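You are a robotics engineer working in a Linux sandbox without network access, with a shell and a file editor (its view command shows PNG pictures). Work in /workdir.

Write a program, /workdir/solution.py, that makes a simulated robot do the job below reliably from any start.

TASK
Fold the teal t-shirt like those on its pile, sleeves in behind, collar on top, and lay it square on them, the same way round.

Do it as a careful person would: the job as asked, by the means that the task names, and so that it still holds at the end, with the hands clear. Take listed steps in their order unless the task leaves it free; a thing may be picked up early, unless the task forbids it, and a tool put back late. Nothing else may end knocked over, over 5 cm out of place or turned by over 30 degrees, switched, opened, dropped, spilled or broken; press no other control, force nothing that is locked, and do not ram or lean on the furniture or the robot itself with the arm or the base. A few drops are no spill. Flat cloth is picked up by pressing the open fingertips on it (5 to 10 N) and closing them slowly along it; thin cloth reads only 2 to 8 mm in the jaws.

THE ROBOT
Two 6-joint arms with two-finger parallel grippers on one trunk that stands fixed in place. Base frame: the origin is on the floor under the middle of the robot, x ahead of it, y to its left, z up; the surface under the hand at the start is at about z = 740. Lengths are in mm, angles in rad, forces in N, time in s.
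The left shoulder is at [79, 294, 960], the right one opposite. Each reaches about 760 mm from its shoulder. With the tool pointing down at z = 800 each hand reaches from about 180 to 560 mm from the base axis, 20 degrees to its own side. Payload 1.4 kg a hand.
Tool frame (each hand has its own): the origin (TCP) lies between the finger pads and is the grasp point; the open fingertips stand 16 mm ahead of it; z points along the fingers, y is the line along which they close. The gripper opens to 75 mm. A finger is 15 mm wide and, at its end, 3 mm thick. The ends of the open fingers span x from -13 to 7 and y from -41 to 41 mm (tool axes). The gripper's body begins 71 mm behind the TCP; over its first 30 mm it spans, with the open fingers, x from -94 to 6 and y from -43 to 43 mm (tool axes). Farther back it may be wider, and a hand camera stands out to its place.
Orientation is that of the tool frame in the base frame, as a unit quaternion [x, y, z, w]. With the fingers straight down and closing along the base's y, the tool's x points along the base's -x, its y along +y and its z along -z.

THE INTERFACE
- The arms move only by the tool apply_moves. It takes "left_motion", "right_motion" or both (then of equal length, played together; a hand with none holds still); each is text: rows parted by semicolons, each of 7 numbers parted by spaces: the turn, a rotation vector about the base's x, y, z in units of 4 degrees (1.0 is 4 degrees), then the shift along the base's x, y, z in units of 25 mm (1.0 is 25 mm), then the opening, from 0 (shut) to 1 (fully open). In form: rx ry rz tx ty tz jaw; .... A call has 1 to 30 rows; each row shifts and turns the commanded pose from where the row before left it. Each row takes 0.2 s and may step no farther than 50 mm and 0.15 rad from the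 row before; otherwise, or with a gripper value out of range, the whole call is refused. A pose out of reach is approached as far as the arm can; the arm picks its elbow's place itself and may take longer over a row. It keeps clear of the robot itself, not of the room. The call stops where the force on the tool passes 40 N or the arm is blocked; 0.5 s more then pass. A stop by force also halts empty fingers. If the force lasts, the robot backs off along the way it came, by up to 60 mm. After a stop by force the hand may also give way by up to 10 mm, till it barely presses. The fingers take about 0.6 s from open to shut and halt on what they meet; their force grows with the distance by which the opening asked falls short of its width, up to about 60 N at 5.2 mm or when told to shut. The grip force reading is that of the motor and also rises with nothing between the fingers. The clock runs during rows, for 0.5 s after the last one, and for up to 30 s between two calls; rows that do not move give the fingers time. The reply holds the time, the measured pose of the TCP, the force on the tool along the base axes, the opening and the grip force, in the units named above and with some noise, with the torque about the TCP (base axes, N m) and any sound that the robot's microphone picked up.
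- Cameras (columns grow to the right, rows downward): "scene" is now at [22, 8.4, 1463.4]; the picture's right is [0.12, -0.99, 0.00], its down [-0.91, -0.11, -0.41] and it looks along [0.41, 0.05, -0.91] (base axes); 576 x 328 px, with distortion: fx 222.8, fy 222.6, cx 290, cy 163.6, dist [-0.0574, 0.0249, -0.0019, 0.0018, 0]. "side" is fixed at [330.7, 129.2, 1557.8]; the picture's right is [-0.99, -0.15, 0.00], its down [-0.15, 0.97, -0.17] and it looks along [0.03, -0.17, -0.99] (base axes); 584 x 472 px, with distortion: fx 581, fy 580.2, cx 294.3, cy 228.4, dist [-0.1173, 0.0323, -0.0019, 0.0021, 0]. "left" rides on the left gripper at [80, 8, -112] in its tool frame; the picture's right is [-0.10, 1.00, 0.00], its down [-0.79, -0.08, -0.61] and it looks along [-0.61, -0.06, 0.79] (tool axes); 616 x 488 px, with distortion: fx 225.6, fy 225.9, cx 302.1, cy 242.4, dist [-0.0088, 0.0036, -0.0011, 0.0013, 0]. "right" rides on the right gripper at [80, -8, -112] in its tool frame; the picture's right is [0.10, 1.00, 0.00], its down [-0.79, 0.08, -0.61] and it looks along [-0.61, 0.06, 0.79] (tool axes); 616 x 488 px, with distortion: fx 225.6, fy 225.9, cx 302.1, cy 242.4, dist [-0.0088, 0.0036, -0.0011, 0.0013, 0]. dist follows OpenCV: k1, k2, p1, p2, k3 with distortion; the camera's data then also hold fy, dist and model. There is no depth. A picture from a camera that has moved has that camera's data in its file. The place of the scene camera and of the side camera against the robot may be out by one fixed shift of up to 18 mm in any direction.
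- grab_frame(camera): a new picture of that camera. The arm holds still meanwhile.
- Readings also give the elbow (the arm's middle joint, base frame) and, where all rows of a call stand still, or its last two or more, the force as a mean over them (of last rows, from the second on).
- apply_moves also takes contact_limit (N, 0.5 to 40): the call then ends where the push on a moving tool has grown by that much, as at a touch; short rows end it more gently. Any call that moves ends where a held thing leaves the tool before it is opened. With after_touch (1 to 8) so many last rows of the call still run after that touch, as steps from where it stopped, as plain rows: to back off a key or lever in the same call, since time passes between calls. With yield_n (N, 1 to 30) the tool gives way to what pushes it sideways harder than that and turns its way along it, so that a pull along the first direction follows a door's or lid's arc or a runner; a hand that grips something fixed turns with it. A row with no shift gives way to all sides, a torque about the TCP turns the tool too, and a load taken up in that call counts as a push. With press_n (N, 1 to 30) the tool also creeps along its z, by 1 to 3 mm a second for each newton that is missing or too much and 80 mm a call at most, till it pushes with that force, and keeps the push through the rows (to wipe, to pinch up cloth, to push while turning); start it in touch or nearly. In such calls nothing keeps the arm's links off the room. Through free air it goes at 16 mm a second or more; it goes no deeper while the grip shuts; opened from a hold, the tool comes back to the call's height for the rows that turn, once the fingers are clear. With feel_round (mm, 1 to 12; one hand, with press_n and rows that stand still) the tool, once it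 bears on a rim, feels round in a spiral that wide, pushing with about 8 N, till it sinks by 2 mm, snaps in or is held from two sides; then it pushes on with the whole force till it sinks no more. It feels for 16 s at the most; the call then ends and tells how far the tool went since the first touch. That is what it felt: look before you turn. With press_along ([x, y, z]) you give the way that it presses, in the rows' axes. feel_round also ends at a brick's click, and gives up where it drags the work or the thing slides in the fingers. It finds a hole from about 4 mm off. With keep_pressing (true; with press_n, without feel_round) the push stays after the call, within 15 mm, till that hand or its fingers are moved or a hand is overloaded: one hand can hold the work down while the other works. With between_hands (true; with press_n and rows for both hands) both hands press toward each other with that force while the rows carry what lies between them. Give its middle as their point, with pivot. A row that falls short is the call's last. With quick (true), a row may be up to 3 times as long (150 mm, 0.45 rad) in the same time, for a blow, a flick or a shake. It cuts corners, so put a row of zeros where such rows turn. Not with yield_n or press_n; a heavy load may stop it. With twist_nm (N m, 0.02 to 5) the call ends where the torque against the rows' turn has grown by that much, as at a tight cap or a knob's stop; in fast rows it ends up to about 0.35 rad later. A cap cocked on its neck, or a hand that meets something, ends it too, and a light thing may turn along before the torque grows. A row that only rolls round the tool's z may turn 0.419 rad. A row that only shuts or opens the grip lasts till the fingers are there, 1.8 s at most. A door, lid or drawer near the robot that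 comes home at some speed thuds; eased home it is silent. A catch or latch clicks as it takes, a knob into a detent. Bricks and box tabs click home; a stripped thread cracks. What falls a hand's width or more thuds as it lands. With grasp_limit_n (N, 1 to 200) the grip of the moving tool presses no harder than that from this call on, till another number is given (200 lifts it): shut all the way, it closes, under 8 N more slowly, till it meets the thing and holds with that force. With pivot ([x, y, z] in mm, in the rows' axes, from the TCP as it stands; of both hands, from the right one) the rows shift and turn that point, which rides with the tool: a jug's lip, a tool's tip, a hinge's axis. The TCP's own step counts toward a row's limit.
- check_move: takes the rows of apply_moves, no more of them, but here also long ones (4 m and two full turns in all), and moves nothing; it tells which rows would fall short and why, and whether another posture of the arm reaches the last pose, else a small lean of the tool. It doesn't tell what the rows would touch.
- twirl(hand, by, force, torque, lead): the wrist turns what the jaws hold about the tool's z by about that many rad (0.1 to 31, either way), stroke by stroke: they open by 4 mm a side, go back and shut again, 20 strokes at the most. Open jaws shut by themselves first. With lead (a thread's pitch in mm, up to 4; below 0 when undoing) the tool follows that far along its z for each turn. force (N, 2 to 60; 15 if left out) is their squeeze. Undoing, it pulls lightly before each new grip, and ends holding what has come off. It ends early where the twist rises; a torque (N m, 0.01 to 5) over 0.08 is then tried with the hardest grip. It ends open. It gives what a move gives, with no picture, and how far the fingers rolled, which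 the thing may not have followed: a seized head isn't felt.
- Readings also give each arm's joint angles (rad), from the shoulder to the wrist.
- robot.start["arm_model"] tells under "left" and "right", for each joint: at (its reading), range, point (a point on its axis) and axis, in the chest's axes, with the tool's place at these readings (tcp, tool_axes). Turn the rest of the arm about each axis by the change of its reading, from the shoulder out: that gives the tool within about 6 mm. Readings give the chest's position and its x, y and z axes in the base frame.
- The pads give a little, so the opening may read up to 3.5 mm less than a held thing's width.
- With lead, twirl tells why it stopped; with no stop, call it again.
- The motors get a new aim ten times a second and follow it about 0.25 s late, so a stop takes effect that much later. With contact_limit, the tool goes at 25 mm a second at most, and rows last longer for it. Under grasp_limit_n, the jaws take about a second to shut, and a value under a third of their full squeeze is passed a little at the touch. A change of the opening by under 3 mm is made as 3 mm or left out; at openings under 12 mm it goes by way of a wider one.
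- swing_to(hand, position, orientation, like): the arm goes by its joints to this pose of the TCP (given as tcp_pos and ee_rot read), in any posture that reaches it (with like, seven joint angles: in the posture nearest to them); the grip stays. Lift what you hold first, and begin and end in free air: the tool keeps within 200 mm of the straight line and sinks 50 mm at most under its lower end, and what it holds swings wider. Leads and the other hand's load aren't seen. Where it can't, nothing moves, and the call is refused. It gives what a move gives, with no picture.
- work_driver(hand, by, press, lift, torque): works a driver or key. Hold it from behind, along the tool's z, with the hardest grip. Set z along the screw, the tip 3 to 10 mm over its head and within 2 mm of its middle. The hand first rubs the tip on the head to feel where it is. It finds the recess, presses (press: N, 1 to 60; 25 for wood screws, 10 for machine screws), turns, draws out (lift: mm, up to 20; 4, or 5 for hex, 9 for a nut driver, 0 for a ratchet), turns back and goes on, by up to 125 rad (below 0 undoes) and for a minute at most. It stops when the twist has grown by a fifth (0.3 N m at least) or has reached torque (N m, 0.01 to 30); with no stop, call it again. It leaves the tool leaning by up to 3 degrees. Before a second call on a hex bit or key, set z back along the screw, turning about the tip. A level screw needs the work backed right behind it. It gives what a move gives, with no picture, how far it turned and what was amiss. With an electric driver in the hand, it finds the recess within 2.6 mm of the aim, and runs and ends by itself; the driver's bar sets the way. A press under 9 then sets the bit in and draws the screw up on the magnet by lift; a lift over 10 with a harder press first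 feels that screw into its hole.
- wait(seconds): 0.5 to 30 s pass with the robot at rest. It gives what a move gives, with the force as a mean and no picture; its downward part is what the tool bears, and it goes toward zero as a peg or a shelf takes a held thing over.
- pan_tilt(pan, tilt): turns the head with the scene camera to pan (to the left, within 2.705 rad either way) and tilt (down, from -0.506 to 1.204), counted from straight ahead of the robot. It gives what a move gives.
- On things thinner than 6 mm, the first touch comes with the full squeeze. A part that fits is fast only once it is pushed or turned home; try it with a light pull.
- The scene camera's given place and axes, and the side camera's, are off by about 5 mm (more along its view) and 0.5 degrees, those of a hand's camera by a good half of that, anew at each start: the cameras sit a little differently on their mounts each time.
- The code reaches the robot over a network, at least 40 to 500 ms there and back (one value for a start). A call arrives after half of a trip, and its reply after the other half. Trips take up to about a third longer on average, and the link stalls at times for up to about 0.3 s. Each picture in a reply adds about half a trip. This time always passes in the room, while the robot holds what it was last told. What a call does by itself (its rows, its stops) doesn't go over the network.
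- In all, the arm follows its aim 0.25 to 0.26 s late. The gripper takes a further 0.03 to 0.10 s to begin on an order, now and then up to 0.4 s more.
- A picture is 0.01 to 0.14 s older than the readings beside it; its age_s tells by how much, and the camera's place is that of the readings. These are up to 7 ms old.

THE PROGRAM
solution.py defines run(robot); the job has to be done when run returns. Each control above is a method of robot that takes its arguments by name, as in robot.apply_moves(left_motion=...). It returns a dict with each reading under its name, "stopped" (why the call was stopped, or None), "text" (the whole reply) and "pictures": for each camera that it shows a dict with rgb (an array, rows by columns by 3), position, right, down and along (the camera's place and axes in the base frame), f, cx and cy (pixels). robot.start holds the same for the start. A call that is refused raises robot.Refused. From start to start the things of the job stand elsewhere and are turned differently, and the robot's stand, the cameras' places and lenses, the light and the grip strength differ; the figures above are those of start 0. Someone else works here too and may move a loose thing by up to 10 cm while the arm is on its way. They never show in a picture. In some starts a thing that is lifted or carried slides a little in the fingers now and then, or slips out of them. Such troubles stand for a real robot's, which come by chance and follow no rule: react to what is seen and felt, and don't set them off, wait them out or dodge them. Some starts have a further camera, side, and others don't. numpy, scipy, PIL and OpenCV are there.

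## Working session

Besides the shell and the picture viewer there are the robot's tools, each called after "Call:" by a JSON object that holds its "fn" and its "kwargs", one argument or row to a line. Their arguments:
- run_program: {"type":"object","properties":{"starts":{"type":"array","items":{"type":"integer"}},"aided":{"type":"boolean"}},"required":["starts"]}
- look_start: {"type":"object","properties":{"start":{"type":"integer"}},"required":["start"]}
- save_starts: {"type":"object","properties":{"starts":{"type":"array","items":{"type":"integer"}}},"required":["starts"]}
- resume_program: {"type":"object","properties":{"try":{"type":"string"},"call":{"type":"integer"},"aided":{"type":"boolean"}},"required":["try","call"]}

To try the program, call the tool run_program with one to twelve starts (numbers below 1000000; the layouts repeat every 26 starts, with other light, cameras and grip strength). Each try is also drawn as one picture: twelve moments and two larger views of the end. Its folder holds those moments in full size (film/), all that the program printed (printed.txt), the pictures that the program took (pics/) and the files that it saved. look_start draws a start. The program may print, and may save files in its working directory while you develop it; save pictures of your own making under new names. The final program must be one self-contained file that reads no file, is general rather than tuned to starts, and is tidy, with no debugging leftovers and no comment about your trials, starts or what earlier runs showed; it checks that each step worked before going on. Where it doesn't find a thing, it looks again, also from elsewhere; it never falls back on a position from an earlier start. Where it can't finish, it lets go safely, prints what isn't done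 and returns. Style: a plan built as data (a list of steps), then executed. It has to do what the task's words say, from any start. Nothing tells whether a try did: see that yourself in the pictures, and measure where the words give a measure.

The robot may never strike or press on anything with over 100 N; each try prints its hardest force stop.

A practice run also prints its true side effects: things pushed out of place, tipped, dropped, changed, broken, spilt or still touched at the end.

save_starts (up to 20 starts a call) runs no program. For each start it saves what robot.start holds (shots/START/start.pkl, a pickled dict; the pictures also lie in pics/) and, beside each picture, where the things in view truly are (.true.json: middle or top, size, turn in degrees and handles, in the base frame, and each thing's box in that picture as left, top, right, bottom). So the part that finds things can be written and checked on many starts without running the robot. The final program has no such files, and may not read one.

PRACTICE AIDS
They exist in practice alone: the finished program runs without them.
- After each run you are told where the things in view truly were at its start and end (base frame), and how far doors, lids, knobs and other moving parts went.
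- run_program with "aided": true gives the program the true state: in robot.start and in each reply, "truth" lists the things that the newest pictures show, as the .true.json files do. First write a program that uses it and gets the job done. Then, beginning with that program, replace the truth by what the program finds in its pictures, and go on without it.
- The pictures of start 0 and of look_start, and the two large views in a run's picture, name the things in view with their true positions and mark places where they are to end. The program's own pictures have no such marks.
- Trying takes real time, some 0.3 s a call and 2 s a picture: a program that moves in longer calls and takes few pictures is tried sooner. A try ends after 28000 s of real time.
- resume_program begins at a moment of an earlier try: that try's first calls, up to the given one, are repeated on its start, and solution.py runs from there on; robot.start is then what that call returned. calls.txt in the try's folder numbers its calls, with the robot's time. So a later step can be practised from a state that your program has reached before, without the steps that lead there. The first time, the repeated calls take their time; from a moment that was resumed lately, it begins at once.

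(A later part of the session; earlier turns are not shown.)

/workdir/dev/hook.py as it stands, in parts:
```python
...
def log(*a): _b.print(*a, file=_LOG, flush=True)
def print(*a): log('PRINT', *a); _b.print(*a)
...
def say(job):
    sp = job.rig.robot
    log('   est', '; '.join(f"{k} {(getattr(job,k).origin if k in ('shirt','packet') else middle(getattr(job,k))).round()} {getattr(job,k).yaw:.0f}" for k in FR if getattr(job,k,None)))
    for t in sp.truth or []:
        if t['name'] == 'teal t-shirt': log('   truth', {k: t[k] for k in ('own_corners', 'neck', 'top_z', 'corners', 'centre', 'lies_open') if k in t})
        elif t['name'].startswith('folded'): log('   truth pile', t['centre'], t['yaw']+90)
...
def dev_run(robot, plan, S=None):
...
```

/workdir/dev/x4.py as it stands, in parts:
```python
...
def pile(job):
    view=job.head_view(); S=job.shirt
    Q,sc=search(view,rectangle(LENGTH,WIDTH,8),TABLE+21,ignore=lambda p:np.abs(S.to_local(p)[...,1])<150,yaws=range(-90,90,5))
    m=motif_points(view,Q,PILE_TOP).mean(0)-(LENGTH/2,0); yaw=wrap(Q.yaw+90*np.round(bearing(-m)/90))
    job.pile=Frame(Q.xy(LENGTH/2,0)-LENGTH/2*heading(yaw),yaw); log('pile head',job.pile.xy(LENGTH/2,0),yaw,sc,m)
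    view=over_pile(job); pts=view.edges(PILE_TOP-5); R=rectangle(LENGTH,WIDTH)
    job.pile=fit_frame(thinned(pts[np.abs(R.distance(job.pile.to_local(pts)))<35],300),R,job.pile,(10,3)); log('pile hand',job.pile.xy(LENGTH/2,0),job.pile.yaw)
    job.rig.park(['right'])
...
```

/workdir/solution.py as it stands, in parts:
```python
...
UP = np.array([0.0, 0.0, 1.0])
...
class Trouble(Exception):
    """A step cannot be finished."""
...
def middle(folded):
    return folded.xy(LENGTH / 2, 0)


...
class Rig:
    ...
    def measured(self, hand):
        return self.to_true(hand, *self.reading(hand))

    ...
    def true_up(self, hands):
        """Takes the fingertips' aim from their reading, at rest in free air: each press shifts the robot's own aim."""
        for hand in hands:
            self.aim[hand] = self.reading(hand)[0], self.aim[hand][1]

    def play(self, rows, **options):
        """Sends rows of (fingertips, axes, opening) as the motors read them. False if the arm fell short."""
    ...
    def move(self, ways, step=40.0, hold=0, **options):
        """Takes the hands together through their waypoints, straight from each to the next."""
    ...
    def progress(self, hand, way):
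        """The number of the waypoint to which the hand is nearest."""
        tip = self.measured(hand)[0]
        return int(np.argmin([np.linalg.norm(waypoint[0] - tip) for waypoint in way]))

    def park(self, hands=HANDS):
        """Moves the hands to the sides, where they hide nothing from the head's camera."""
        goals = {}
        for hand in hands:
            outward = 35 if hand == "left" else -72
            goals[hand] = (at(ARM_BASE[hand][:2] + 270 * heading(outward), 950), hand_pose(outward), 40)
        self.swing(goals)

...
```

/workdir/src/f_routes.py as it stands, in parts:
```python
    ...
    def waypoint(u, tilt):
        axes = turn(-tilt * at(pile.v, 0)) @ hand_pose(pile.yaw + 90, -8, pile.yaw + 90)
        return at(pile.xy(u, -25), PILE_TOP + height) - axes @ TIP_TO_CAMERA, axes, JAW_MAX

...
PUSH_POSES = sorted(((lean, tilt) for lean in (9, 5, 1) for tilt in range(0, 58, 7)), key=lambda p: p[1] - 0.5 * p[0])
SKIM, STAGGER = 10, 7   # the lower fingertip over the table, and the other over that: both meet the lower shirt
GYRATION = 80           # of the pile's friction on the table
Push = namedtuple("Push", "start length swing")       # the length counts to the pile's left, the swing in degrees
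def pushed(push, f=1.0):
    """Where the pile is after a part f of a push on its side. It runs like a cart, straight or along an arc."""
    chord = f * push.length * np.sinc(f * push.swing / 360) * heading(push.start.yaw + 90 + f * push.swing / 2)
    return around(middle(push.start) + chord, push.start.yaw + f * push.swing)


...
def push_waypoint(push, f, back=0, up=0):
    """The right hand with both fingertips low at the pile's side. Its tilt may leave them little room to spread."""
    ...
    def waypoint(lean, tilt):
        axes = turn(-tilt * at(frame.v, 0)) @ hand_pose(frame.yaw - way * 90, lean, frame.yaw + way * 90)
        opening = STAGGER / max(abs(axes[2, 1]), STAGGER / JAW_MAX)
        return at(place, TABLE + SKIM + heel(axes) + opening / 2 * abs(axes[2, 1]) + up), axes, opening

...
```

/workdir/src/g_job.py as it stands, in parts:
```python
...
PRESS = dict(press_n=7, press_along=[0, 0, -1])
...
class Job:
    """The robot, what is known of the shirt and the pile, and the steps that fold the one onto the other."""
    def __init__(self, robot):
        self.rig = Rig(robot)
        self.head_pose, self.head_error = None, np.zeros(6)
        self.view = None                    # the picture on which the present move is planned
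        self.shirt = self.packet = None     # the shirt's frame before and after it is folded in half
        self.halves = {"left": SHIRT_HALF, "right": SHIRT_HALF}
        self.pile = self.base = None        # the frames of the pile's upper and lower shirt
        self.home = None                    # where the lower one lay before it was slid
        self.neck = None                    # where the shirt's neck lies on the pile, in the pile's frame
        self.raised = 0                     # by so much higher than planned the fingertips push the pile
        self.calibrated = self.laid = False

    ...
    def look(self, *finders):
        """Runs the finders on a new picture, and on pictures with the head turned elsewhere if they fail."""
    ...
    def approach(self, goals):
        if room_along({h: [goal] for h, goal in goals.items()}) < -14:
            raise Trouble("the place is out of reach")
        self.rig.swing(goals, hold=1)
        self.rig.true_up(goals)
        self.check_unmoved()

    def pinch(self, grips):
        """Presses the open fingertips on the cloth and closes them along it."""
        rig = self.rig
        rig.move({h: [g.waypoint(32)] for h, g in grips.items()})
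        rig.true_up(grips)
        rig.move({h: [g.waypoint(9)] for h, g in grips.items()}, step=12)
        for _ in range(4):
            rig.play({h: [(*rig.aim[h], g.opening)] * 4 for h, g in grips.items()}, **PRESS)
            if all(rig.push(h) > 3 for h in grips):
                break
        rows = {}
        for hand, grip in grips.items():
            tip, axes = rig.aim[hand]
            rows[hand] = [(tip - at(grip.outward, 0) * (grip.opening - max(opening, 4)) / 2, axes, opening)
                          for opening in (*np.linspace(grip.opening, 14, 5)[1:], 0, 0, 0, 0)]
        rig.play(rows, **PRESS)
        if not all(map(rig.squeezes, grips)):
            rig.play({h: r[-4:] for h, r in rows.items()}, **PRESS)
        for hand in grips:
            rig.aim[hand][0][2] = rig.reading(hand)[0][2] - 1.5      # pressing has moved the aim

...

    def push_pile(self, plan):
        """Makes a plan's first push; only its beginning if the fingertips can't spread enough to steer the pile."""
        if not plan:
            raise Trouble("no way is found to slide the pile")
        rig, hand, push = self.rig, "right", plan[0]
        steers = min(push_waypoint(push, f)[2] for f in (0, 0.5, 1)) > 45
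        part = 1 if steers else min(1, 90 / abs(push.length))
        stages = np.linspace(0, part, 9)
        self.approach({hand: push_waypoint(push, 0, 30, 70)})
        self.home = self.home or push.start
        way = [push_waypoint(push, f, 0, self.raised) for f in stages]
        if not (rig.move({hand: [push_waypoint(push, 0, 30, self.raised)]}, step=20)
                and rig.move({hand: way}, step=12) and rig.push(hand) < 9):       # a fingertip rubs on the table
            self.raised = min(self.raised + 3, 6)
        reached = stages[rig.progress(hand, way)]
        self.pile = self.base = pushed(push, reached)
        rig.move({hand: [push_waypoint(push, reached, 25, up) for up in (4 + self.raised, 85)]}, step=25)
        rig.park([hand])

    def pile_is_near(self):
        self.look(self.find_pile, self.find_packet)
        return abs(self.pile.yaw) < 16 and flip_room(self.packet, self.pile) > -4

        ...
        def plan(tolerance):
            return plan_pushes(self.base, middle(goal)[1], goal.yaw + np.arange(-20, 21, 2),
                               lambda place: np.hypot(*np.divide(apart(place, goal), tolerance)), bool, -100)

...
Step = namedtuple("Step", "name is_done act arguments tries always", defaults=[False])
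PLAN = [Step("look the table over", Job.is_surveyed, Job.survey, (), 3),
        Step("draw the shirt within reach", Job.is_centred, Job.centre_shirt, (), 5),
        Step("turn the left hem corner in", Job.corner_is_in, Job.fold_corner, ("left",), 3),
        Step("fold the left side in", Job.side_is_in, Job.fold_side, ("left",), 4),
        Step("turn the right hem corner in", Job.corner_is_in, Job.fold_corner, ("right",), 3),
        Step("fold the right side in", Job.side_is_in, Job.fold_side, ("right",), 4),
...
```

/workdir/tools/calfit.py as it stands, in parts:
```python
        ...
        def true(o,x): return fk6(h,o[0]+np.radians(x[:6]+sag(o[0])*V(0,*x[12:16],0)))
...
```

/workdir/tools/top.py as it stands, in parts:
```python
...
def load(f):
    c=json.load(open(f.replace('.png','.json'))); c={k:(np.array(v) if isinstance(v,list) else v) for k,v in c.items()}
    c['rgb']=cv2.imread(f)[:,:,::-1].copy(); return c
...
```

```bash
cd /workdir && cat src/c_rig.py
```

```text
# ---------------------------------------------------------------- moving the hands

class Rig:
    """Moves the hands between true poses. A waypoint is (fingertips, tool axes, opening in mm)."""

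    def __init__(self, robot):
        self.robot, self.reply = robot, robot.start
        self.model = {h: np.zeros(14) for h in HANDS}      # joint errors (8) and the camera's seat (6)
        self.aim = {h: self.reading(h) for h in HANDS}
        self.opening = {h: float(self.reply[h + "_gripper_width"]) for h in HANDS}

    def reading(self, hand):
        axes = Rot.from_quat(self.reply[hand + "_ee_rot"]).as_matrix()
        return vec(*self.reply[hand + "_tcp_pos"]) + axes @ TCP_TO_TIP, axes

    def to_true(self, hand, tip, axes):
        q = inverse(hand, tip, axes)[0]
        return forward(hand, q + joint_error(q, self.model[hand]))[:2]

    def to_read(self, hand, tip, axes):
        q = inverse(hand, tip, axes)[0]
        return forward(hand, q - joint_error(q - joint_error(q, self.model[hand]), self.model[hand]))[:2]

    def pose(self, hand):
        """The true pose that the hand was last sent to."""
        return self.to_true(hand, *self.aim[hand])

    def measured(self, hand):
        return self.to_true(hand, *self.reading(hand))

    def holds(self, hand, least=0.6):
        """Whether the shut jaws have cloth of some thickness between them."""
        return self.opening[hand] == 0 and self.reply[hand + "_gripper_width"] > least

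    def squeezes(self, hand):
        return self.reply[hand + "_grasp_force"] > 2.5

    def push(self, hand):
        return self.reply[hand + "_ft_force"][2]

    def resync(self, hands):
        for hand in hands:
            self.aim[hand] = self.reading(hand)

    def true_up(self, hands):
        """Takes the fingertips' aim from their reading, at rest in free air: each press shifts the robot's own aim."""
        for hand in hands:
            self.aim[hand] = self.reading(hand)[0], self.aim[hand][1]

    def play(self, rows, **options):
        """Sends rows of (fingertips, axes, opening) as the motors read them. False if the arm fell short."""
        count = len(next(iter(rows.values())))
        for first in range(0, count, 30):
            motions = {}
            for hand, poses in rows.items():
                lines = []
                for tip, axes, opening in poses[first:first + 30]:
                    old_tip, old_axes = self.aim[hand]
                    spin = Rot.from_matrix(axes @ old_axes.T).as_rotvec(degrees=True) / 4
                    shift = (tip - old_tip - (axes - old_axes) @ TCP_TO_TIP) / 25
                    lines.append(" ".join(f"{x:.4f}" for x in (*spin, *shift, min(1, opening / JAW_MAX))))
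                    self.aim[hand], self.opening[hand] = (tip, axes), opening
                motions[hand + "_motion"] = "; ".join(lines)
            self.reply = self.robot.apply_moves(**motions, **options)
            short = [h for h in rows if h + " hand out of reach" in self.reply["text"]]
            if self.reply["stopped"] or short:
                self.resync(rows if self.reply["stopped"] else short)
                return False
        return True

    def move(self, ways, step=40.0, hold=0, **options):
        """Takes the hands together through their waypoints, straight from each to the next."""
        rows = {h: [] for h in ways}
        last = {h: self.aim[h] for h in ways}
        for k in range(max(map(len, ways.values()))):
            goal = {h: way[min(k, len(way) - 1)] for h, way in ways.items()}
            read = {h: self.to_read(h, *goal[h][:2]) for h in ways}
            count = int(np.ceil(max(1, *(max(np.linalg.norm(read[h][0] - last[h][0]) / step,
                                             angle_between(read[h][1], last[h][1]) / 8) for h in ways))))
            for h in ways:
                spin = Rot.from_matrix(read[h][1] @ last[h][1].T).as_rotvec(degrees=True)
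                rows[h] += [(last[h][0] + f * (read[h][0] - last[h][0]), turn(f * spin) @ last[h][1], goal[h][2])
                            for f in np.arange(1, count + 1) / count]
            last = read
        return self.play({h: r + r[-1:] * hold for h, r in rows.items()}, **options)

    def swing_way(self, hand, goal):
        """Waypoints to a goal by an even turn of all joints, raised where that would come too low."""
        start = inverse(hand, *self.pose(hand))[0]
        end = inverse(hand, *goal[:2])[0]
        ends = [forward(hand, q)[0] for q in (start, end)]
        lowest = min(ends[0][2], ends[1][2], TABLE + 110) - 5
        fine = np.linspace(0, 1, 41)
        for raised in np.arange(0, 0.6, 0.1):
            poses = [forward(hand, start + f * (end - start) - vec(0, raised * np.sin(np.pi * f), 0, 0, 0, 0))[:2]
                     for f in fine]
            if all(tip[2] > lowest and slack(hand, tip, axes) > -14 for tip, axes in poses[4:-4:2]):
                break
        else:
            poses = [forward(hand, start + f * (end - start))[:2] for f in fine]
        rows = np.cumsum([0] + [max(np.linalg.norm(b[0] - a[0]) / 42, angle_between(a[1], b[1]) / 7.3)
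                                for a, b in zip(poses, poses[1:])])
        count = max(1, int(np.ceil(rows[-1])))
        joints = np.array([inverse(hand, *p)[0] for p in poses])
        return [(*forward(hand, vec(*(np.interp(r, rows, column) for column in joints.T)))[:2], goal[2])
                for r in np.arange(1, count + 1) / count * rows[-1]]

    def swing(self, goals, hold=0):
        """Takes the hands through free air to their goals, and makes sure that they have arrived."""
        for _ in range(4):
            self.move({h: self.swing_way(h, goal) for h, goal in goals.items()}, step=46, hold=hold)
            goals = {h: goal for h, goal in goals.items() if not self.is_at(h, goal)}
            if not goals:
                return
            self.resync(goals)
        raise Trouble("the %s hand cannot get to its place" % next(iter(goals)))

    def is_at(self, hand, goal):
        tip, axes = self.measured(hand)
        return np.linalg.norm(tip - goal[0]) < 12 and angle_between(axes, goal[1]) < 4

    def progress(self, hand, way):
        """The number of the waypoint to which the hand is nearest."""
        tip = self.measured(hand)[0]
        return int(np.argmin([np.linalg.norm(waypoint[0] - tip) for waypoint in way]))

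    def park(self, hands=HANDS):
        """Moves the hands to the sides, where they hide nothing from the head's camera."""
        goals = {}
        for hand in hands:
            outward = 35 if hand == "left" else -72
            goals[hand] = (at(ARM_BASE[hand][:2] + 270 * heading(outward), 950), hand_pose(outward), 40)
        self.swing(goals)

    def picture(self, camera):
        return self.robot.grab_frame(camera=camera)["pictures"][camera]
```

```bash
cd /workdir && cat tools/zc.py && cat dev/hook.py && cat src/e_carry.py | sed -n 1,106p
```

```text
import sys,glob,re,numpy as np
D={}
for r in sys.argv[1:]:
  for d in sorted(glob.glob(f'/workdir/runs/{r}_*')):
    T=open(d+'/log.txt').read(); row=[]
    for name in ('turn the right hem','fold the right side','fold the hem up'):
        P=[l for l in T.split('== '+name)[1].split('\n== ')[0].split('\n') if 'pinch<' in l]
        m=[re.search(r'\|r(\d+) \[([^\]]*)\] e\[([^\]]*)\] F\[([^\]]*)\]',l) for l in P]; m=[x for x in m if x]
        k=[i for i,x in enumerate(m) if x[1]=='8'][0]; x=m[k-1]; row+=[float(x[2].split()[2]),float(x[4].split()[2])]
    D[d[-12:].replace('start','').split('/')[-1]]=row
R=np.array(list(D.values())); print(len(R),R.mean(0).round(1),R.std(0).round(1)); print(np.corrcoef(R[:,::2].T).round(2))
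for k in D:
    if k[-3:] in ('451','174','260','130','273','169'): print(k,(D[k]-R.mean(0))[::2].round())


# ================= DEV ONLY
import time as _time, builtins as _b
np.set_printoptions(precision=1, suppress=True, linewidth=250)
_LOG = open('log.txt', 'w')
def log(*a): _b.print(*a, file=_LOG, flush=True)
def print(*a): log('PRINT', *a); _b.print(*a)
class Spy:
    def __init__(s, robot, n0=0): s.r = robot; s.start = robot.start; s.Refused = robot.Refused; s.n = n0; s.truth = robot.start.get('truth'); s.job = None
    def __getattr__(s, name):
        f = getattr(s.r, name)
        def call(**k):
            import sys
            fr = sys._getframe(1); who = []
            while fr and len(who) < 5:
                if fr.f_code.co_name not in ('play', 'move', 'picture', '<dictcomp>', '<listcomp>'): who.append(fr.f_code.co_name)
                fr = fr.f_back
            L = f(**k); s.n += 1; s.truth = L.get('truth', s.truth)
            o = f"[{s.n}] {'<'.join(who[:2])} {k.get('camera', '')}"
            if 't' in L:
                o += f" t={L['t']:.0f}"
                for h in HANDS:
                    if h + '_motion' in k:
                        rig = s.job.rig; R = Rot.from_quat(L[h + '_ee_rot']).as_matrix(); p = np.array(L[h + '_tcp_pos']) + R @ TCP_TO_TIP
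                        o += f" |{h[0]}{k[h + '_motion'].count(';') + 1} {rig.to_true(h, p, R)[0].round()} e{(p - rig.aim[h][0]).round()} F{np.round(L[h + '_ft_force'])} w{L[h + '_gripper_width']} g{L[h + '_grasp_force']:.0f}".replace('. ', ' ').replace('.]', ']')
                        ae = angle_between(R, rig.aim[h][1])
                        if ae > 3: o += f" A{ae:.0f} q{np.round(L[h + '_joint angles'], 2).tolist()} want{inverse(h, *rig.aim[h])[0].round(2).tolist()}"
                if L.get('stopped'): o += ' STOP ' + str(L['stopped'])
                for l in L['text'].split('\n'):
                    if not l.startswith(('stops so', 't:', 'left_', 'right_', 'left joints', 'right joints', 'chest', 'head pan')) and l.strip() and not L.get('stopped'): o += '\n     >> ' + l[:200]
            log(o)
            return L
        return call
FR=('shirt','packet','pile','base','home')
def say(job):
    sp = job.rig.robot
    log('   est', '; '.join(f"{k} {(getattr(job,k).origin if k in ('shirt','packet') else middle(getattr(job,k))).round()} {getattr(job,k).yaw:.0f}" for k in FR if getattr(job,k,None)))
    for t in sp.truth or []:
        if t['name'] == 'teal t-shirt': log('   truth', {k: t[k] for k in ('own_corners', 'neck', 'top_z', 'corners', 'centre', 'lies_open') if k in t})
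        elif t['name'].startswith('folded'): log('   truth pile', t['centre'], t['yaw']+90)
def dump(job):
    log('STATE', repr(dict(model={h: job.rig.model[h].round(3).tolist() for h in HANDS}, head=job.head_error.round(3).tolist(),
        **{k:getattr(job,k) and [*getattr(job,k).origin.round(1).tolist(), round(float(getattr(job,k).yaw), 2)] for k in FR}, halves={h:[SHIRT_HALF,CORNER_HALF,STRIP_HALF].index(job.halves[h]) for h in HANDS}, n=job.rig.robot.n, laid=job.laid,
        aim={h: (job.rig.aim[h][0].round(3).tolist(), Rot.from_matrix(job.rig.aim[h][1]).as_quat().round(6).tolist()) for h in HANDS})))
def restore(job, S):
    job.rig.model = {h: np.array(S['model'][h]) for h in HANDS}; job.head_error = np.array(S['head']); job.halves={h:[SHIRT_HALF,CORNER_HALF,STRIP_HALF][f] for h,f in S['halves'].items()}
    for k in FR: setattr(job,k,S[k] and Frame(S[k][:2],S[k][2]))
    job.rig.aim = {h: (np.array(S['aim'][h][0]), Rot.from_quat(S['aim'][h][1]).as_matrix()) for h in HANDS}; job.rig.robot.n = S['n']; job.calibrated = True; job.head_pose = HEAD_POSES[0]; job.laid = S.get('laid', False)
def side(job):
    job.rig.picture('scene'); _T=job.rig.robot.r.wait(seconds=0.5); job.rig.robot.n+=1; job.rig.robot.truth=_T.get('truth',job.rig.robot.truth)
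    try: job.rig.picture('side')
    except Exception as e: pass
def dev_run(robot, plan, S=None):
    t0 = _time.time(); sp = Spy(robot); job = sp.job = Job(sp)
    if S: restore(job, S)
    say(job)
    for step in plan:
        log('==', step.name); c = _time.process_time()
        def done(job, *a, f=step.is_done):
            r = f(job, *a); log('   done?', r); say(job); return r
        try: ok = carry_out(job, step._replace(is_done=done))
        except Exception as e:
            import traceback; log(traceback.format_exc()); _b.print('BUG', step.name, repr(e)[:100]); break
        dump(job); side(job); say(job); log('   cpu %.1f' % (_time.process_time() - c))
        if not ok: log('FAILED'); _b.print('FAILED', step.name); break
    log('wall', _time.time() - t0)
    return job
def run(robot): dev_run(robot, PLAN)
_NT=[0]
def top_pic(view, pile, name):
    v=view; P=grid(pile,np.arange(275,-45,-1.),np.arange(140,-140,-1.))
    im=cv2.remap(v.rgb[:,:,::-1].astype(np.uint8), *np.moveaxis(v.pixels(np.dstack([P,np.full(P.shape[:2],PILE_TOP+10)])).astype(np.float32),-1,0), cv2.INTER_CUBIC)
    cv2.imwrite(name+'.png',im); cv2.imwrite('toplast.png',im)
    import pickle; pickle.dump(dict(rgb=v.rgb.astype(np.uint8),position=v.position,right=v.axes[:,0],down=v.axes[:,1],along=v.axes[:,2],f=v.lens[0,0],fy=v.lens[1,1],cx=v.lens[0,2],cy=v.lens[1,2],dist=v.dist,pile=[*pile.origin,pile.yaw]),open(name+'.pkl','wb'))
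def find_neck(view, pile, z, f=find_neck):
    _NT[0]+=z>PILE_TOP; top_pic(view, pile, 'top%d'%(_NT[0] if z>PILE_TOP else 0)); r=f(view,pile,z); log('   NECK',r if r is None else r-NECK); return r
def _sight(job, f=Job.sight_pile):
    p=job.pile; f(job); job.rig.picture('scene'); T=job.rig.robot.r.wait(seconds=0.5).get('truth',[]); job.rig.robot.n+=1
    log('   SIGHT head',middle(p),round(p.yaw,1),'hand',middle(job.pile),round(job.pile.yaw,1),'true',[(t['centre'],t['yaw']+90) for t in T if t['name'].startswith('folded')])
Job.sight_pile=_sight


# ---------------------------------------------------------------- pinching and carrying

class Grip:
    """A pinch: one finger stays on `spot` while the other closes on it from the bearing `outward`."""

    def __init__(self, spot, outward, axes, opening, z=TABLE):
        self.spot, self.outward, self.axes, self.opening, self.z = spot, heading(outward), axes, opening, z

    def waypoint(self, height):
        between = self.spot + self.outward * self.opening / 2
        return at(between, self.z + heel(self.axes) + height), self.axes, self.opening

    def deeper(self, by):
        """The grip moved in from the cloth's edge, and a little the way that the fingers lean."""
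        outward, inward = bearing(self.outward), self.axes[:2, 2] - self.outward
        return Grip(self.spot + by * inward, outward, dipped(self.axes, outward, by / 5), self.opening, self.z)


def dipped(axes, outward, degrees):
    """Tool axes with the outer finger lowered, so that it doesn't ride over the cloth's edge."""
    return turn(degrees * at(heading(outward + 90), 0)) @ axes


def heel(axes):
    """How far the corners of leaning fingertips stand below their middle."""
    return max(13 * axes[2, 0], -7 * axes[2, 0])


def room(hand, tips, axes):
    return min(slack(hand, tip, axes) for tip in tips)


def room_along(ways):
    return min(slack(hand, *waypoint[:2]) for hand, way in ways.items() for waypoint in way)


def best_of(choices, room_of):
    """The first choice that leaves room, or else the least cramped one."""
    best = (-np.inf, None)
    for choice in choices:
        space = room_of(choice)
        if space >= 0:
            return choice
        if space > best[0]:
            best = (space, choice)
    return best[1]


def fitting(hand, tips, choices):
    """The first of some tool axes with which the hand gets to all the places."""
    return best_of(choices, lambda axes: room(hand, tips, axes))


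def nearest_first(values, wish):
    return sorted(values, key=lambda value: abs(value - wish))


def pinch_axes(hand, tips, yaw, outward, dip, lean=0):
    """Tool axes that lean only about the line between the fingertips, as near to `lean` as can be."""
    leans = nearest_first(range(-40, 52, 2), lean)
    return fitting(hand, tips, (dipped(hand_pose(yaw, t, yaw), outward, dip) for t in leans))


LEANS = np.array([hand_pose(0, lean, toward) @ FINGERS_DOWN.T
                  for lean in range(0, 60, 5) for toward in range(0, 360, 15) if lean or not toward])


def free_axes(hand, tips, yaw, wish):
    """Tool axes of a given yaw, leaning any way, as near to the wish as can be."""
    choices = LEANS @ hand_pose(yaw)
    return fitting(hand, tips, choices[np.argsort(-np.sum(choices * wish, (1, 2)))])


def rolled_axes(hand, tips, axes, line, wish=0):
    """Tool axes turned about a level line, as near to the wished angle as can be. That doesn't twist a held edge."""
    return fitting(hand, tips, (turn(-t * at(line, 0)) @ axes for t in nearest_first(range(-40, 64, 2), wish)))


def arc(start, end, count):
    """Waypoints with shut jaws along half an ellipse, a quarter as high as it is long."""
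    (a, axes), (b, last_axes) = start, end
    spin = Rot.from_matrix(last_axes @ axes.T).as_rotvec(degrees=True)
    way = []
    for f in np.arange(1, count + 1) / count:
        tip = a + (b - a) * (1 - np.cos(np.pi * f)) / 2
        tip[2] = a[2] + (b[2] - a[2]) * min(1, f * 2.6) + np.linalg.norm((b - a)[:2]) / 4 * np.sin(np.pi * f)
        way.append((tip, turn(f * spin) @ axes, 0))
    return way


def glide(start, end, f):
    """The frame a part f of the way from one frame to another, by an even turn about one point."""
    swing = wrap(end.yaw - start.yaw)
    chord = f * np.sinc(f * swing / 360) / np.sinc(swing / 360) * (end.origin - start.origin)
    return Frame(Frame(start.origin, (f - 1) * swing / 2).xy(*chord), start.yaw + f * swing)


def apart(a, b):
    """How far the middles of two folded shirts lie apart, and by how many degrees they differ."""
    return np.linalg.norm(middle(a) - middle(b)), abs(wrap(a.yaw - b.yaw))


def clearance(outline, frame, pile):
    return BOX.distance(pile.to_local(frame.to_world(outline.points[::10]))).min()
```

```bash
cd /workdir && python3 tools/zc.py 058 056 2>&1 | tail -30; cat tools/pushes.py; cat tools/parted.py
```

```text
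24 [741.9   9.  739.    6.7 747.5  11.2] [1.6 2.6 2.6 2.1 1.7 4. ]
[[1.   0.85 0.72]
 [0.85 1.   0.7 ]
 [0.72 0.7  1.  ]]
058_451 [-4. -6. -2.]
056_174 [2. 5. 2.]
056_260 [-1. -2.  2.]
056_273 [ 0. -1. -2.]
import sys,glob,re,numpy as np
R=[]
for r in sys.argv[1:]:
  cnt=[]
  for d in sorted(glob.glob(f'/workdir/runs/{r}_*')):
    L=[l for l in open(d+'/log.txt') if 'push_pile<' in l or 'swing<approach' in l]; n={'fetch':0,'return':0}
    for i,l in enumerate(L[:-2]):
      if 'approach' in l and 'push_pile' in L[i+1] and 'push_pile' in L[i+2]:
        g=lambda l:[np.array(x.split(),float) for x in re.search(r'\|r\d+ \[([^\]]*)\] e\[([^\]]*)\] F\[([^\]]*)\]',l).groups()]
        a,b,c=g(l),g(L[i+1]),g(L[i+2]); n['fetch' if 'fetch' in L[i+1] else 'return']+=1
        R.append([a[1][2],b[1][2],c[1][2],np.hypot(*c[1][:2]),c[2][2],b[2][2]])
    cnt.append('%s:%d/%d'%(d.split('start')[1],n['fetch'],n['return']))
  print(r,*cnt)
R=np.array(R); print('ez approach-start %.1f±%.1f, end-start %.1f±%.1f'%((R[:,0]-R[:,1]).mean(),(R[:,0]-R[:,1]).std(),(R[:,2]-R[:,1]).mean(),(R[:,2]-R[:,1]).std()))
for lo in range(-10,6,2):
  k=(R[:,1]>=lo)&(R[:,1]<lo+2)
  if k.any(): print('ez start',lo,'n',k.sum(),'lag mean %.0f max %.0f'%(R[k,3].mean(),R[k,3].max()),'n>18',(R[k,3]>18).sum(),'Fz mean %.1f max %.0f'%(R[k,4].mean(),R[k,4].max()))
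import sys,glob,re,numpy as np
np.set_printoptions(precision=1,suppress=True,linewidth=200)
R=[];N=[]
def rel(P):
    (c1,y1),(c2,y2)=P; a=np.radians(y2); M=np.array([[np.cos(a),np.sin(a)],[-np.sin(a),np.cos(a)]]); return np.r_[M@(c1[:2]-c2[:2]),y1-y2]
for r in sys.argv[1:]:
  for d in sorted(glob.glob(f'/workdir/runs/{r}_*')):
    L=open(d+'/log.txt').read().split('\n'); ev=[]
    for i,l in enumerate(L[:-2]):
      if l.startswith('   est') and 'base' in l:
        m=re.search(r'base \[([^\]]*)\] (-?\d+)',l); base=(np.array(m[1].split(),float),float(m[2]))
        P=[(np.array(eval(x[14:x.index(']')+1])),float(x.split()[-1])) for x in L[i+1:i+4] if x.startswith('   truth pile')]
        ev.append(('T',rel(P) if len(P)==2 else None))
      if 'swing<approach' in l and any('push_pile' in x for x in L[i+1:i+3]):
        Q=[x for x in L[i+1:i+7] if 'push_pile' in x]
        g=lambda l:[np.array(x.split(),float) for x in re.search(r'\|r\d+ \[([^\]]*)\] e\[([^\]]*)\] F\[([^\]]*)\] w([\d.]+)',l).groups()]
        b,c=g(Q[0]),g(Q[-2]); a=np.radians(base[1]); loc=np.array([[np.cos(a),np.sin(a)],[-np.sin(a),np.cos(a)]])@(b[0][:2]-base[0])
        ev.append(('P',[loc[0],np.sign(loc[1]),b[1][2],b[3][0],c[2][2],np.hypot(*c[1][:2]),'return' in Q[0]]))
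    for k,e in enumerate(ev):
      if e[0]=='P':
        a,b=ev[k-1][1],ev[k+1][1] if k+1<len(ev) else None
        R.append(e[1]+(list(b-a) if a is not None and b is not None and ev[k+1][0]=='T' else [np.nan]*3)); N.append(d[-12:].replace('start','').split('/')[-1])
R=np.array(R,float); print(len(R),'cols: offset side ez opening Fz lag return | du dv dyaw')
for n,r in zip(N,R):
    if (r[4]>4.5 and r[2]>-3.5) or np.hypot(r[7],r[8])>5 or abs(r[9])>3.5: print(n,r)
print('offset hist',np.histogram(R[:,0],[-80,-45,-30,-15,0,15,30,45,80])[0])
```

```bash
cd /workdir && python3 tools/pushes.py 058 | tail -9; python3 - <<'E'
import glob,json
P=[]
for f in sorted(glob.glob('shots/*/pics/*scene*.true.json')+glob.glob('shots/*/*scene*.true.json')):
    T=json.load(open(f))
    T=T if isinstance(T,list) else T.get('things',T)
    names=set(t['name'] for t in T)
    for t in T:
        if t['name'].startswith('folded'): P.append((t['centre'][0],t['centre'][1]));break
print(len(P),names); import numpy as np; P=np.array(P); print(P.min(0),P.max(0))
E
ls dev tools; grep -n "push_pile" runs/058_start451/log.txt | head -8
```

```text
058 417:1/2 419:1/1 440:1/1 443:2/2 445:1/1 446:1/1 448:1/1 450:1/1 451:2/3 453:2/2 456:1/1 469:1/2
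ez approach-start -0.7±3.0, end-start -1.6±1.9
ez start -2 n 7 lag mean 3 max 4 n>18 0 Fz mean 0.1 max 2
ez start 0 n 18 lag mean 4 max 11 n>18 0 Fz mean 0.6 max 8
ez start 2 n 7 lag mean 4 max 5 n>18 0 Fz mean -0.6 max 1
ez start 4 n 1 lag mean 5 max 5 n>18 0 Fz mean 0.0 max 0
32 {'teal t-shirt', 'folded teal t-shirt'}
[ 325. -567.] [ 523. -302.]
dev:
S0.py
arm.py
base.py
cal.pkl
e1.py
e2.py
e3.py
e4.py
e5.py
fake.py
hook.py
kin.py
lib.py
log.txt
m17.py
mkall.py
mkmulti.py
mkres.py
old2_e_job.py
old_e_job.py
prim.py
v.py
which.py
x1.py
x10.py
x11.py
x12.py
x13.py
x14.py
x15.py
x16.py
x17.py
x18.py
x2.py
x3.py
x4.py
x5.py
x6.py
x7.py
x8.py
x9.py

tools:
brief.sh
bulge.py
calfit.py
calfit2.py
camerr.py
collar.py
collar0.py
corn.py
drift.py
dry.py
edges.py
end.py
fin.py
flat.py
flat2.py
half.sh
hang.py
hem.py
hemoff.py
hemw.py
last.py
lay.py
laye.py
lays.py
laystat.py
mont.py
parted.py
pinches.py
pushes.py
pushposes.py
res.py
ret.py
sec.sh
seq.py
sheet.py
show.py
sq.py
steps.py
t_cal.py
tab.py
top.py
tops.py
touch.py
view.sh
widths.py
zc.py
zoom.py
315:[167] push_pile<fetch_pile  t=276 |r4 [ 495 -285  753] e[1 1 1] F[-1  1  0] w75.0 g0
316:[168] push_pile<fetch_pile  t=280 |r19 [ 406 -431  752] e[ 1  2 -0] F[ 1  2 -1] w75.0 g0
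317:[169] push_pile<fetch_pile  t=282 |r6 [ 412 -409  835] e[-0  1 -2] F[ 0 -0 -1] w75.0 g0
327:[174] push_pile<fetch_pile  t=292 |r4 [ 351 -644  752] e[-1  1 -1] F[-1  0  1] w75.0 g0
328:[175] push_pile<fetch_pile  t=298 |r30 [ 459 -321  751] e[-0 -2 -1] F[-2 -1  2] w75.0 g0
329:[176] push_pile<fetch_pile  t=300 |r5 [ 464 -263  752] e[ 1 -3 -1] F[-1 -1  2] w75.0 g0
330:[177] push_pile<fetch_pile  t=302 |r6 [ 465 -286  834] e[-1 -1 -3] F[ 1 -0 -1] w75.0 g0
397:[215] push_pile<return_pile  t=382 |r4 [394 -38 752] e[-0  0  0] F[-0  0  1] w74.5 g0
```

View /workdir/start0/pics/000_scene.png

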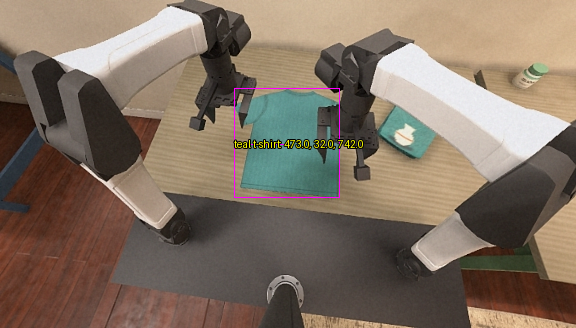

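```bash
cd /workdir && python3 - <<'E'
import re
p='src/g_job.py'; s=open(p).read()
s=s.replace("""        self.raised = 0                     # by so much higher than planned the fingertips push the pile
""","")
s=s.replace('''    def pinch(self, grips):
        """Presses the open fingertips on the cloth and closes them along it."""
        rig = self.rig
        rig.move({h: [g.waypoint(32)] for h, g in grips.items()})
        rig.true_up(grips)
        rig.move({h: [g.waypoint(9)] for h, g in grips.items()}, step=12)
        for _ in range(4):
            rig.play({h: [(*rig.aim[h], g.opening)] * 4 for h, g in grips.items()}, **PRESS)
            if all(rig.push(h) > 3 for h in grips):
                break
        rows = {}
''','''    def touch(self, hands):
        """Lowers the open fingertips till they press on what lies under them."""
        rig = self.rig
        for _ in range(4):
            rig.play({h: [(*rig.aim[h], rig.opening[h])] * 4 for h in hands}, **PRESS)
            if all(rig.push(h) > 3 for h in hands):
                break

    def pinch(self, grips):
        """Presses the open fingertips on the cloth and closes them along it."""
        rig = self.rig
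        rig.move({h: [g.waypoint(32)] for h, g in grips.items()})
        rig.true_up(grips)
        rig.move({h: [g.waypoint(9)] for h, g in grips.items()}, step=12)
        self.touch(grips)
        rows = {}
''')
old=s[s.index("    def push_pile(self, plan):"):s.index("    def pile_is_near(self):")]
new='''    def feel_table(self, hand, waypoint):
        """Touches the table under a pushing hand's waypoint, and tells how much higher than reckoned it is met."""
        rig, (tip, axes, opening) = self.rig, waypoint
        rig.move({hand: [waypoint]}, step=20)
        self.touch([hand])
        error = np.clip(rig.measured(hand)[0][2] - (tip[2] - SKIM), -9, 7)
        rig.true_up([hand])
        rig.move({hand: [(tip + (error + 20) * UP, axes, opening)]}, step=15, hold=1)
        rig.true_up([hand])
        return error

    def push_pile(self, plan):
        """Makes a plan's first push; only its beginning if the fingertips can't spread enough to steer the pile."""
        if not plan:
            raise Trouble("no way is found to slide the pile")
        rig, hand, push = self.rig, "right", plan[0]
        steers = min(push_waypoint(push, f)[2] for f in (0, 0.5, 1)) > 45
        part = 1 if steers else min(1, 90 / abs(push.length))
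        stages = np.linspace(0, part, 9)
        self.approach({hand: push_waypoint(push, 0, 30, 70)})
        self.home = self.home or push.start
        up = self.feel_table(hand, push_waypoint(push, 0, 30))
        way = [push_waypoint(push, f, 0, up) for f in stages]
        rig.move({hand: [push_waypoint(push, 0, 30, up)] + way}, step=12)
        reached = stages[rig.progress(hand, way)]
        self.pile = self.base = pushed(push, reached)
        rig.move({hand: [push_waypoint(push, reached, 25, up + lift) for lift in (4, 85)]}, step=25)
        rig.park([hand])

'''
s=s.replace(old,new); open(p,'w').write(s)
p='src/f_routes.py'; s=open(p).read()
s=s.replace("SKIM, STAGGER = 10, 7   #","SKIM, STAGGER = 8, 7    #"); open(p,'w').write(s)
E
cat > dev/e6.py <<'E'

def _feel(job, hand, w, f=Job.feel_table):
    r=f(job,hand,w); log('   FEEL',round(float(r),1),w[0].round(),round(w[2])); return r
Job.feel_table=_feel
def run(robot):
    def go(job):
        job.look(job.find_pile); job.home=job.base
        for length,swing in ((-70,0),(-70,20)):
            job.look(job.find_pile); say(job)
            if middle(job.base)[1]<-560: length=70
            job.push_pile([Push(job.base,length,swing)])
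        job.tested=True
    dev_run(robot,[PLAN[0],Step('push',lambda j:hasattr(j,'tested'),go,(),1),PLAN[-1]])
E
cat build.sh; ./build.sh dev/hook.py dev/e6.py; tail -15 solution.py | head -3; python3 -c "import solution"
```

```text
#!/bin/bash
# build.sh [extra dev files...]
cd /workdir; cat src/[a-z]_*.py "$@" > solution.py; python3 -c "import ast;ast.parse(open('solution.py').read())"
    log('   SIGHT head',middle(p),round(p.yaw,1),'hand',middle(job.pile),round(job.pile.yaw,1),'true',[(t['centre'],t['yaw']+90) for t in T if t['name'].startswith('folded')])
Job.sight_pile=_sight
```

Call:
{"fn": "run_program", "kwargs": {
  "starts": [451,174,130,260],
  "aided": true
}}

```text
start 451: the program ran to its end; ended at 98 s after 64 calls; force stops 0; side effects: none; picture: runs/059_start451/film.png
truly, at the start (base frame, mm): teal t-shirt middle [490.0, 33.0, 742.0], its own corners (two of the hem, then the upper outer ends) [[253.0, -126.0, 742.0], [264.0, 206.0, 742.0], [613.0, 281.0, 743.0], [597.0, -223.0, 743.0]], the middle of its top edge [693.0, 26.0, 742.0], 100% lying open; folded teal t-shirt middle [423.0, -407.0, 771.0], turned -117.0 degrees; folded teal t-shirt middle [432.0, -403.0, 750.0], turned -119.0 degrees
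truly, at the end (base frame, mm): teal t-shirt middle [490.0, 33.0, 742.0], its own corners (two of the hem, then the upper outer ends) [[253.0, -126.0, 742.0], [264.0, 206.0, 742.0], [613.0, 281.0, 743.0], [597.0, -223.0, 743.0]], the middle of its top edge [693.0, 26.0, 742.0], 100% lying open; folded teal t-shirt middle [425.0, -394.0, 771.0], turned -122.0 degrees; folded teal t-shirt middle [430.0, -393.0, 750.0], turned -122.0 degrees

start 174: the program ran to its end; ended at 87 s after 61 calls; force stops 0; side effects: none; picture: runs/059_start174/film.png
truly, at the start (base frame, mm): teal t-shirt middle [497.0, -110.0, 742.0], its own corners (two of the hem, then the upper outer ends) [[228.0, -205.0, 742.0], [321.0, 114.0, 742.0], [677.0, 101.0, 743.0], [537.0, -384.0, 743.0]], the middle of its top edge [692.0, -166.0, 742.0], 100% lying open
truly, at the end (base frame, mm): teal t-shirt middle [497.0, -110.0, 742.0], its own corners (two of the hem, then the upper outer ends) [[228.0, -205.0, 742.0], [321.0, 114.0, 742.0], [677.0, 101.0, 743.0], [537.0, -384.0, 743.0]], the middle of its top edge [692.0, -166.0, 742.0], 100% lying open; folded teal t-shirt middle [442.0, -587.0, 771.0], turned -90.0 degrees; folded teal t-shirt middle [449.0, -591.0, 750.0], turned -92.0 degrees

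start 130: the program ran to its end; ended at 90 s after 64 calls; force stops 0; side effects: none; picture: runs/059_start130/film.png
truly, at the start (base frame, mm): teal t-shirt middle [473.0, 32.0, 742.0], its own corners (two of the hem, then the upper outer ends) [[245.0, -138.0, 742.0], [239.0, 195.0, 742.0], [583.0, 287.0, 743.0], [592.0, -218.0, 743.0]], the middle of its top edge [676.0, 36.0, 742.0], 100% lying open
truly, at the end (base frame, mm): teal t-shirt middle [473.0, 32.0, 742.0], its own corners (two of the hem, then the upper outer ends) [[245.0, -138.0, 742.0], [239.0, 195.0, 742.0], [583.0, 287.0, 743.0], [592.0, -218.0, 743.0]], the middle of its top edge [676.0, 36.0, 742.0], 100% lying open

start 260: the program ran to its end; ended at 92 s after 64 calls; force stops 0; side effects: none; picture: runs/059_start260/film.png
truly, at the start (base frame, mm): teal t-shirt middle [473.0, 32.0, 742.0], its own corners (two of the hem, then the upper outer ends) [[245.0, -138.0, 742.0], [239.0, 195.0, 742.0], [583.0, 287.0, 743.0], [592.0, -218.0, 743.0]], the middle of its top edge [676.0, 36.0, 742.0], 100% lying open; folded teal t-shirt middle [546.0, -397.0, 771.0], turned -121.0 degrees; folded teal t-shirt middle [554.0, -395.0, 750.0], turned -124.0 degrees
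truly, at the end (base frame, mm): teal t-shirt middle [473.0, 32.0, 742.0], its own corners (two of the hem, then the upper outer ends) [[245.0, -138.0, 742.0], [239.0, 195.0, 742.0], [583.0, 287.0, 743.0], [592.0, -218.0, 743.0]], the middle of its top edge [676.0, 36.0, 742.0], 100% lying open
```

```bash
cd /workdir; for s in 451 174 130 260; do echo == $s; grep -E "FEEL|touch<feel|push_pile<|truth pile" runs/059_start$s/log.txt | grep -v "|r[56] " | cut -c1-110 | awk '/truth pile/{if(n++%2==0)printf "%s",$0; else print substr($0,14); next}{print}' | uniq | tail -n +2; done
```

```text
== 451
[32] touch<feel_table  t=42 |r4 [ 510 -297  740] e[ -0  -0 -10] F[-0 -0  0] w75.0 g0
[33] touch<feel_table  t=44 |r4 [ 510 -297  733] e[  0  -1 -17] F[-2  1  6] w74.9 g0
   FEEL -9.0 [ 510. -297.  750.] 75
[35] push_pile<go  t=48 |r13 [ 463 -381  741] e[3 3 0] F[ 3  1 -1] w75.0 g0
   truth pile [393.0, -456.0, 771.0] -30.0 [401.0, -453.0, 750.0] -33.0
[42] touch<feel_table  t=63 |r4 [ 451 -330  738] e[  0  -0 -12] F[-0  0  1] w75.0 g0
[43] touch<feel_table  t=64 |r4 [ 451 -331  735] e[  0  -1 -15] F[-1  2  8] w74.8 g0
   FEEL -7.1 [ 451. -330.  750.] 75
[45] push_pile<go  t=69 |r13 [ 373 -413  743] e[ 0  3 -0] F[ 0  1 -0] w75.0 g0
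   truth pile [370.0, -513.0, 771.0] -13.0 [379.0, -515.0, 750.0] -16.0
[55] touch<feel_table  t=84 |r4 [ 334 -632  738] e[ -0   1 -12] F[ 0 -1  1] w75.0 g0
[56] touch<feel_table  t=85 |r4 [ 335 -632  734] e[  1   1 -16] F[-2  0  6] w74.9 g0
   FEEL -7.9 [ 334. -633.  750.] 75
[58] push_pile<return_pile  t=92 |r21 [ 370 -476  742] e[-3 -3 -0] F[ 1 -1 -0] w75.0 g0
   truth pile [425.0, -394.0, 771.0] -32.0 [430.0, -393.0, 750.0] -32.0
== 174
[32] touch<feel_table  t=35 |r4 [ 459 -711  751] e[ 2  1 -1] F[-5 -1  7] w7.8 g0
   FEEL 7.0 [ 457. -712.  752.] 8
[34] push_pile<go  t=39 |r12 [ 438 -620  760] e[ 2 -6  2] F[-2  0  1] w57.0 g0
   truth pile [434.0, -520.0, 771.0] 14.0 [442.0, -515.0, 750.0] 11.0
[41] touch<feel_table  t=52 |r4 [ 372 -412  744] e[-1 -1 -7] F[-4  3 13] w74.8 g0
   FEEL 1.7 [ 373. -411.  750.] 75
[43] push_pile<go  t=55 |r13 [ 375 -448  750] e[ 3 84 -3] F[0 1 0] w75.0 g0 A18 q[-0.25, 0.53, 0.0, 2.15, 0.37
   truth pile [437.0, -532.0, 771.0] 11.0 [445.0, -528.0, 750.0] 9.0
[53] touch<feel_table  t=73 |r4 [ 416 -419  745] e[-0 -3 -6] F[ 0  4 10] w75.0 g0
   FEEL 2.6 [ 416. -417.  750.] 75
[55] push_pile<return_pile  t=78 |r19 [ 429 -495  757] e[2 3 2] F[-0  0  0] w10.1 g0
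   truth pile [442.0, -587.0, 771.0] 0.0 [449.0, -591.0, 750.0] -2.0
== 130
[33] touch<feel_table  t=39 |r4 [ 619 -302  738] e[  1   0 -14] F[-2  2  7] w20.0 g0
   FEEL -6.0 [ 618. -302.  752.] 20
[35] push_pile<go  t=44 |r13 [ 571 -387  748] e[3 2 1] F[ 3  1 -0] w56.8 g1
   truth pile [512.0, -460.0, 771.0] -28.0 [520.0, -457.0, 750.0] -31.0
[42] touch<feel_table  t=57 |r4 [ 554 -335  742] e[ -3   1 -12] F[-0  0  1] w56.8 g0
[43] touch<feel_table  t=59 |r4 [ 554 -336  737] e[ -3  -1 -16] F[-1  0  7] w56.8 g0
   FEEL -8.4 [ 557. -336.  754.] 57
[45] push_pile<go  t=63 |r13 [ 480 -421  739] e[ 0  3 -3] F[ 1  0 -0] w75.2 g0
   truth pile [491.0, -517.0, 771.0] -11.0 [500.0, -521.0, 750.0] -14.0
[55] touch<feel_table  t=77 |r4 [ 445 -638  743] e[-1  1 -9] F[0 1 0] w56.8 g0
[56] touch<feel_table  t=78 |r4 [ 445 -638  741] e[ -2   1 -11] F[ 0 -3  9] w56.8 g0
   FEEL -3.1 [ 446. -640.  752.] 57
[58] push_pile<return_pile  t=84 |r21 [ 479 -480  748] e[-3 -2  1] F[ 1 -1 -1] w75.2 g0
== 260
[32] touch<feel_table  t=38 |r4 [ 639 -298  741] e[  1  -2 -11] F[-1 -0  1] w15.1 g0
[33] touch<feel_table  t=40 |r4 [ 638 -298  739] e[  1  -2 -13] F[-5  1  8] w15.1 g0
   FEEL -4.8 [ 638. -296.  752.] 15
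[35] push_pile<go  t=44 |r13 [ 584 -374  750] e[3 4 2] F[-2 -0  0] w29.0 g0
   truth pile [516.0, -443.0, 771.0] -34.0 [524.0, -442.0, 750.0] -37.0
[42] touch<feel_table  t=58 |r4 [ 587 -327  741] e[  1   0 -11] F[-2  0  1] w29.0 g0
[43] touch<feel_table  t=60 |r4 [ 587 -327  739] e[  1   0 -13] F[0 0 7] w29.0 g0
   FEEL -4.7 [ 586. -327.  752.] 29
[45] push_pile<go  t=64 |r14 [ 501 -407  746] e[-0  1  0] F[ 3  1 -0] w75.1 g0
   truth pile [489.0, -501.0, 771.0] -17.0 [498.0, -501.0, 750.0] -19.0
[55] touch<feel_table  t=78 |r4 [ 450 -620  743] e[  1   1 -11] F[0 0 2] w57.1 g0
[56] touch<feel_table  t=80 |r4 [ 451 -619  742] e[  2   3 -11] F[ 0 -3  8] w56.8 g0
   FEEL -3.3 [ 449. -622.  754.] 57
[58] push_pile<return_pile  t=86 |r20 [ 496 -468  747] e[-3 -2  0] F[-1 -1 -0] w75.1 g0
```

```bash
cd /workdir && python3 - <<'E'
p='src/g_job.py'; s=open(p).read()
old=s[s.index("    def feel_table(self, hand, waypoint):"):s.index("    def push_pile(self, plan):")]
new='''    def feel_table(self, hand, waypoint):
        """Touches the table under a pushing hand's waypoint, and tells how much higher than reckoned it is met."""
        rig, (tip, axes, opening) = self.rig, waypoint
        rig.move({hand: [(tip + 5 * UP, axes, opening)]}, step=16)
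        self.touch([hand])
        error = np.clip(rig.measured(hand)[0][2] - (tip[2] - SKIM), -11, 9)
        rig.true_up([hand])
        rig.move({hand: [(tip + (error + 20) * UP, axes, opening)]}, step=15, hold=1)
        rig.true_up([hand])
        return error

'''
s=s.replace(old,new); open(p,'w').write(s)
E
./build.sh; python3 -c "import solution"; awk 'length>120' solution.py | wc -l; grep -c "DEV ONLY" solution.py; cat tools/last.py; cat tools/end.py; timeout 500 python3 tools/dry.py 0 13 2>&1 | tail -5; md5sum solution.py
```

```text
0
0
# last.py NNN : the last overhead picture of each try, cropped round the cloth
import sys,glob,cv2,numpy as np,json
G={}; exec(''.join(open(f).read() for f in sorted(glob.glob('/workdir/src/[a-z]_*.py'))),G)
ims=[]
for r in sys.argv[1:]:
  for d in sorted(glob.glob(f'/workdir/runs/{r}*')):
    fs=sorted(glob.glob(d+'/pics/*_right.png')); f=fs[-1]; p=json.load(open(f[:-3]+'json')); p['rgb']=cv2.imread(f)[:,:,::-1]; v=G['View'](p)
    m=G['find_motif'](v,795); P=G['grid'](G['Frame'](m,0),np.arange(215,-115,-1.),np.arange(150,-150,-1.))
    im=v.sample(v.rgb[:,:,::-1],P,792).astype(np.uint8); im=cv2.resize(im,(250,275),interpolation=cv2.INTER_AREA)
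    cv2.putText(im,d.split('start')[1]+' '+f.split('/')[-1][:3],(4,16),0,0.5,(255,255,255),1); ims.append(im)
n=min(6,len(ims)); ims+=[0*ims[0]]*(-len(ims)%n)
cv2.imwrite('/workdir/view/a.png',np.vstack([np.hstack(ims[i:i+n]) for i in range(0,len(ims),n)]))
# end.py NNN... : the pile at the end, zoomed, from the last head picture (works without the log)
import sys,glob,json,cv2,numpy as np
G={}; exec(''.join(open(f).read() for f in sorted(glob.glob('/workdir/src/[a-z]_*.py'))),G)
ims=[]
for r in sys.argv[1:]:
  for d in sorted(glob.glob(f'/workdir/runs/{r}_start*' if '_' not in r else f'/workdir/runs/{r}'),key=lambda d:int(d.split('start')[1])):
    f=sorted(glob.glob(d+'/pics/*scene.png'))[-1]; c=json.load(open(f[:-3]+'json')); c['rgb']=cv2.imread(f)[...,::-1]; v=G['View'](c)
    try: m=G['find_motif'](v,795)
    except Exception: m=(450,-450)
    P=G['grid'](G['Frame'](m,0),np.arange(205,-125,-1.5),np.arange(160,-160,-1.5))
    a=cv2.remap(cv2.imread(f),*np.moveaxis(v.pixels(np.dstack([P,np.full(P.shape[:2],785.)])).astype(np.float32),-1,0),cv2.INTER_CUBIC)
    cv2.putText(a,d.split('/')[-1].replace('_start',':'),(2,14),0,.5,(0,255,255)); ims.append(a)
n=min(6,len(ims)); ims+=[0*ims[0]]*(-len(ims)%n)
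cv2.imwrite('/workdir/view/a.png',np.vstack([np.hstack(ims[i:i+n]) for i in range(0,len(ims),n)]))
 0 |27 346  |1 314  |1 394  |-0 244  |-0 342  |3 47  |0 298  |-3 513 (513 -476 -27 w19)(476 -611 -3 w75)(479 -521 0 w12)(478 -431 2 w28)(450 -162 10 w75) |1 54  |4 503  |-3 324 (476 -227 34 w75)(528 -355 10 w75)(509 -492 -26 w57)(565 -389 -31 w75)
13 |1 153  |1 300  |-7 409  |1 252  |-7 362  |0 46  |0 315  |0 548 (516 -442 14 w12)(495 -354 12 w19)(456 -162 10 w75) |1 54  |7 503  |1 340 (526 -540 11 w75)
33f78f99765e3e607e7d4caa260f3147  solution.py
```

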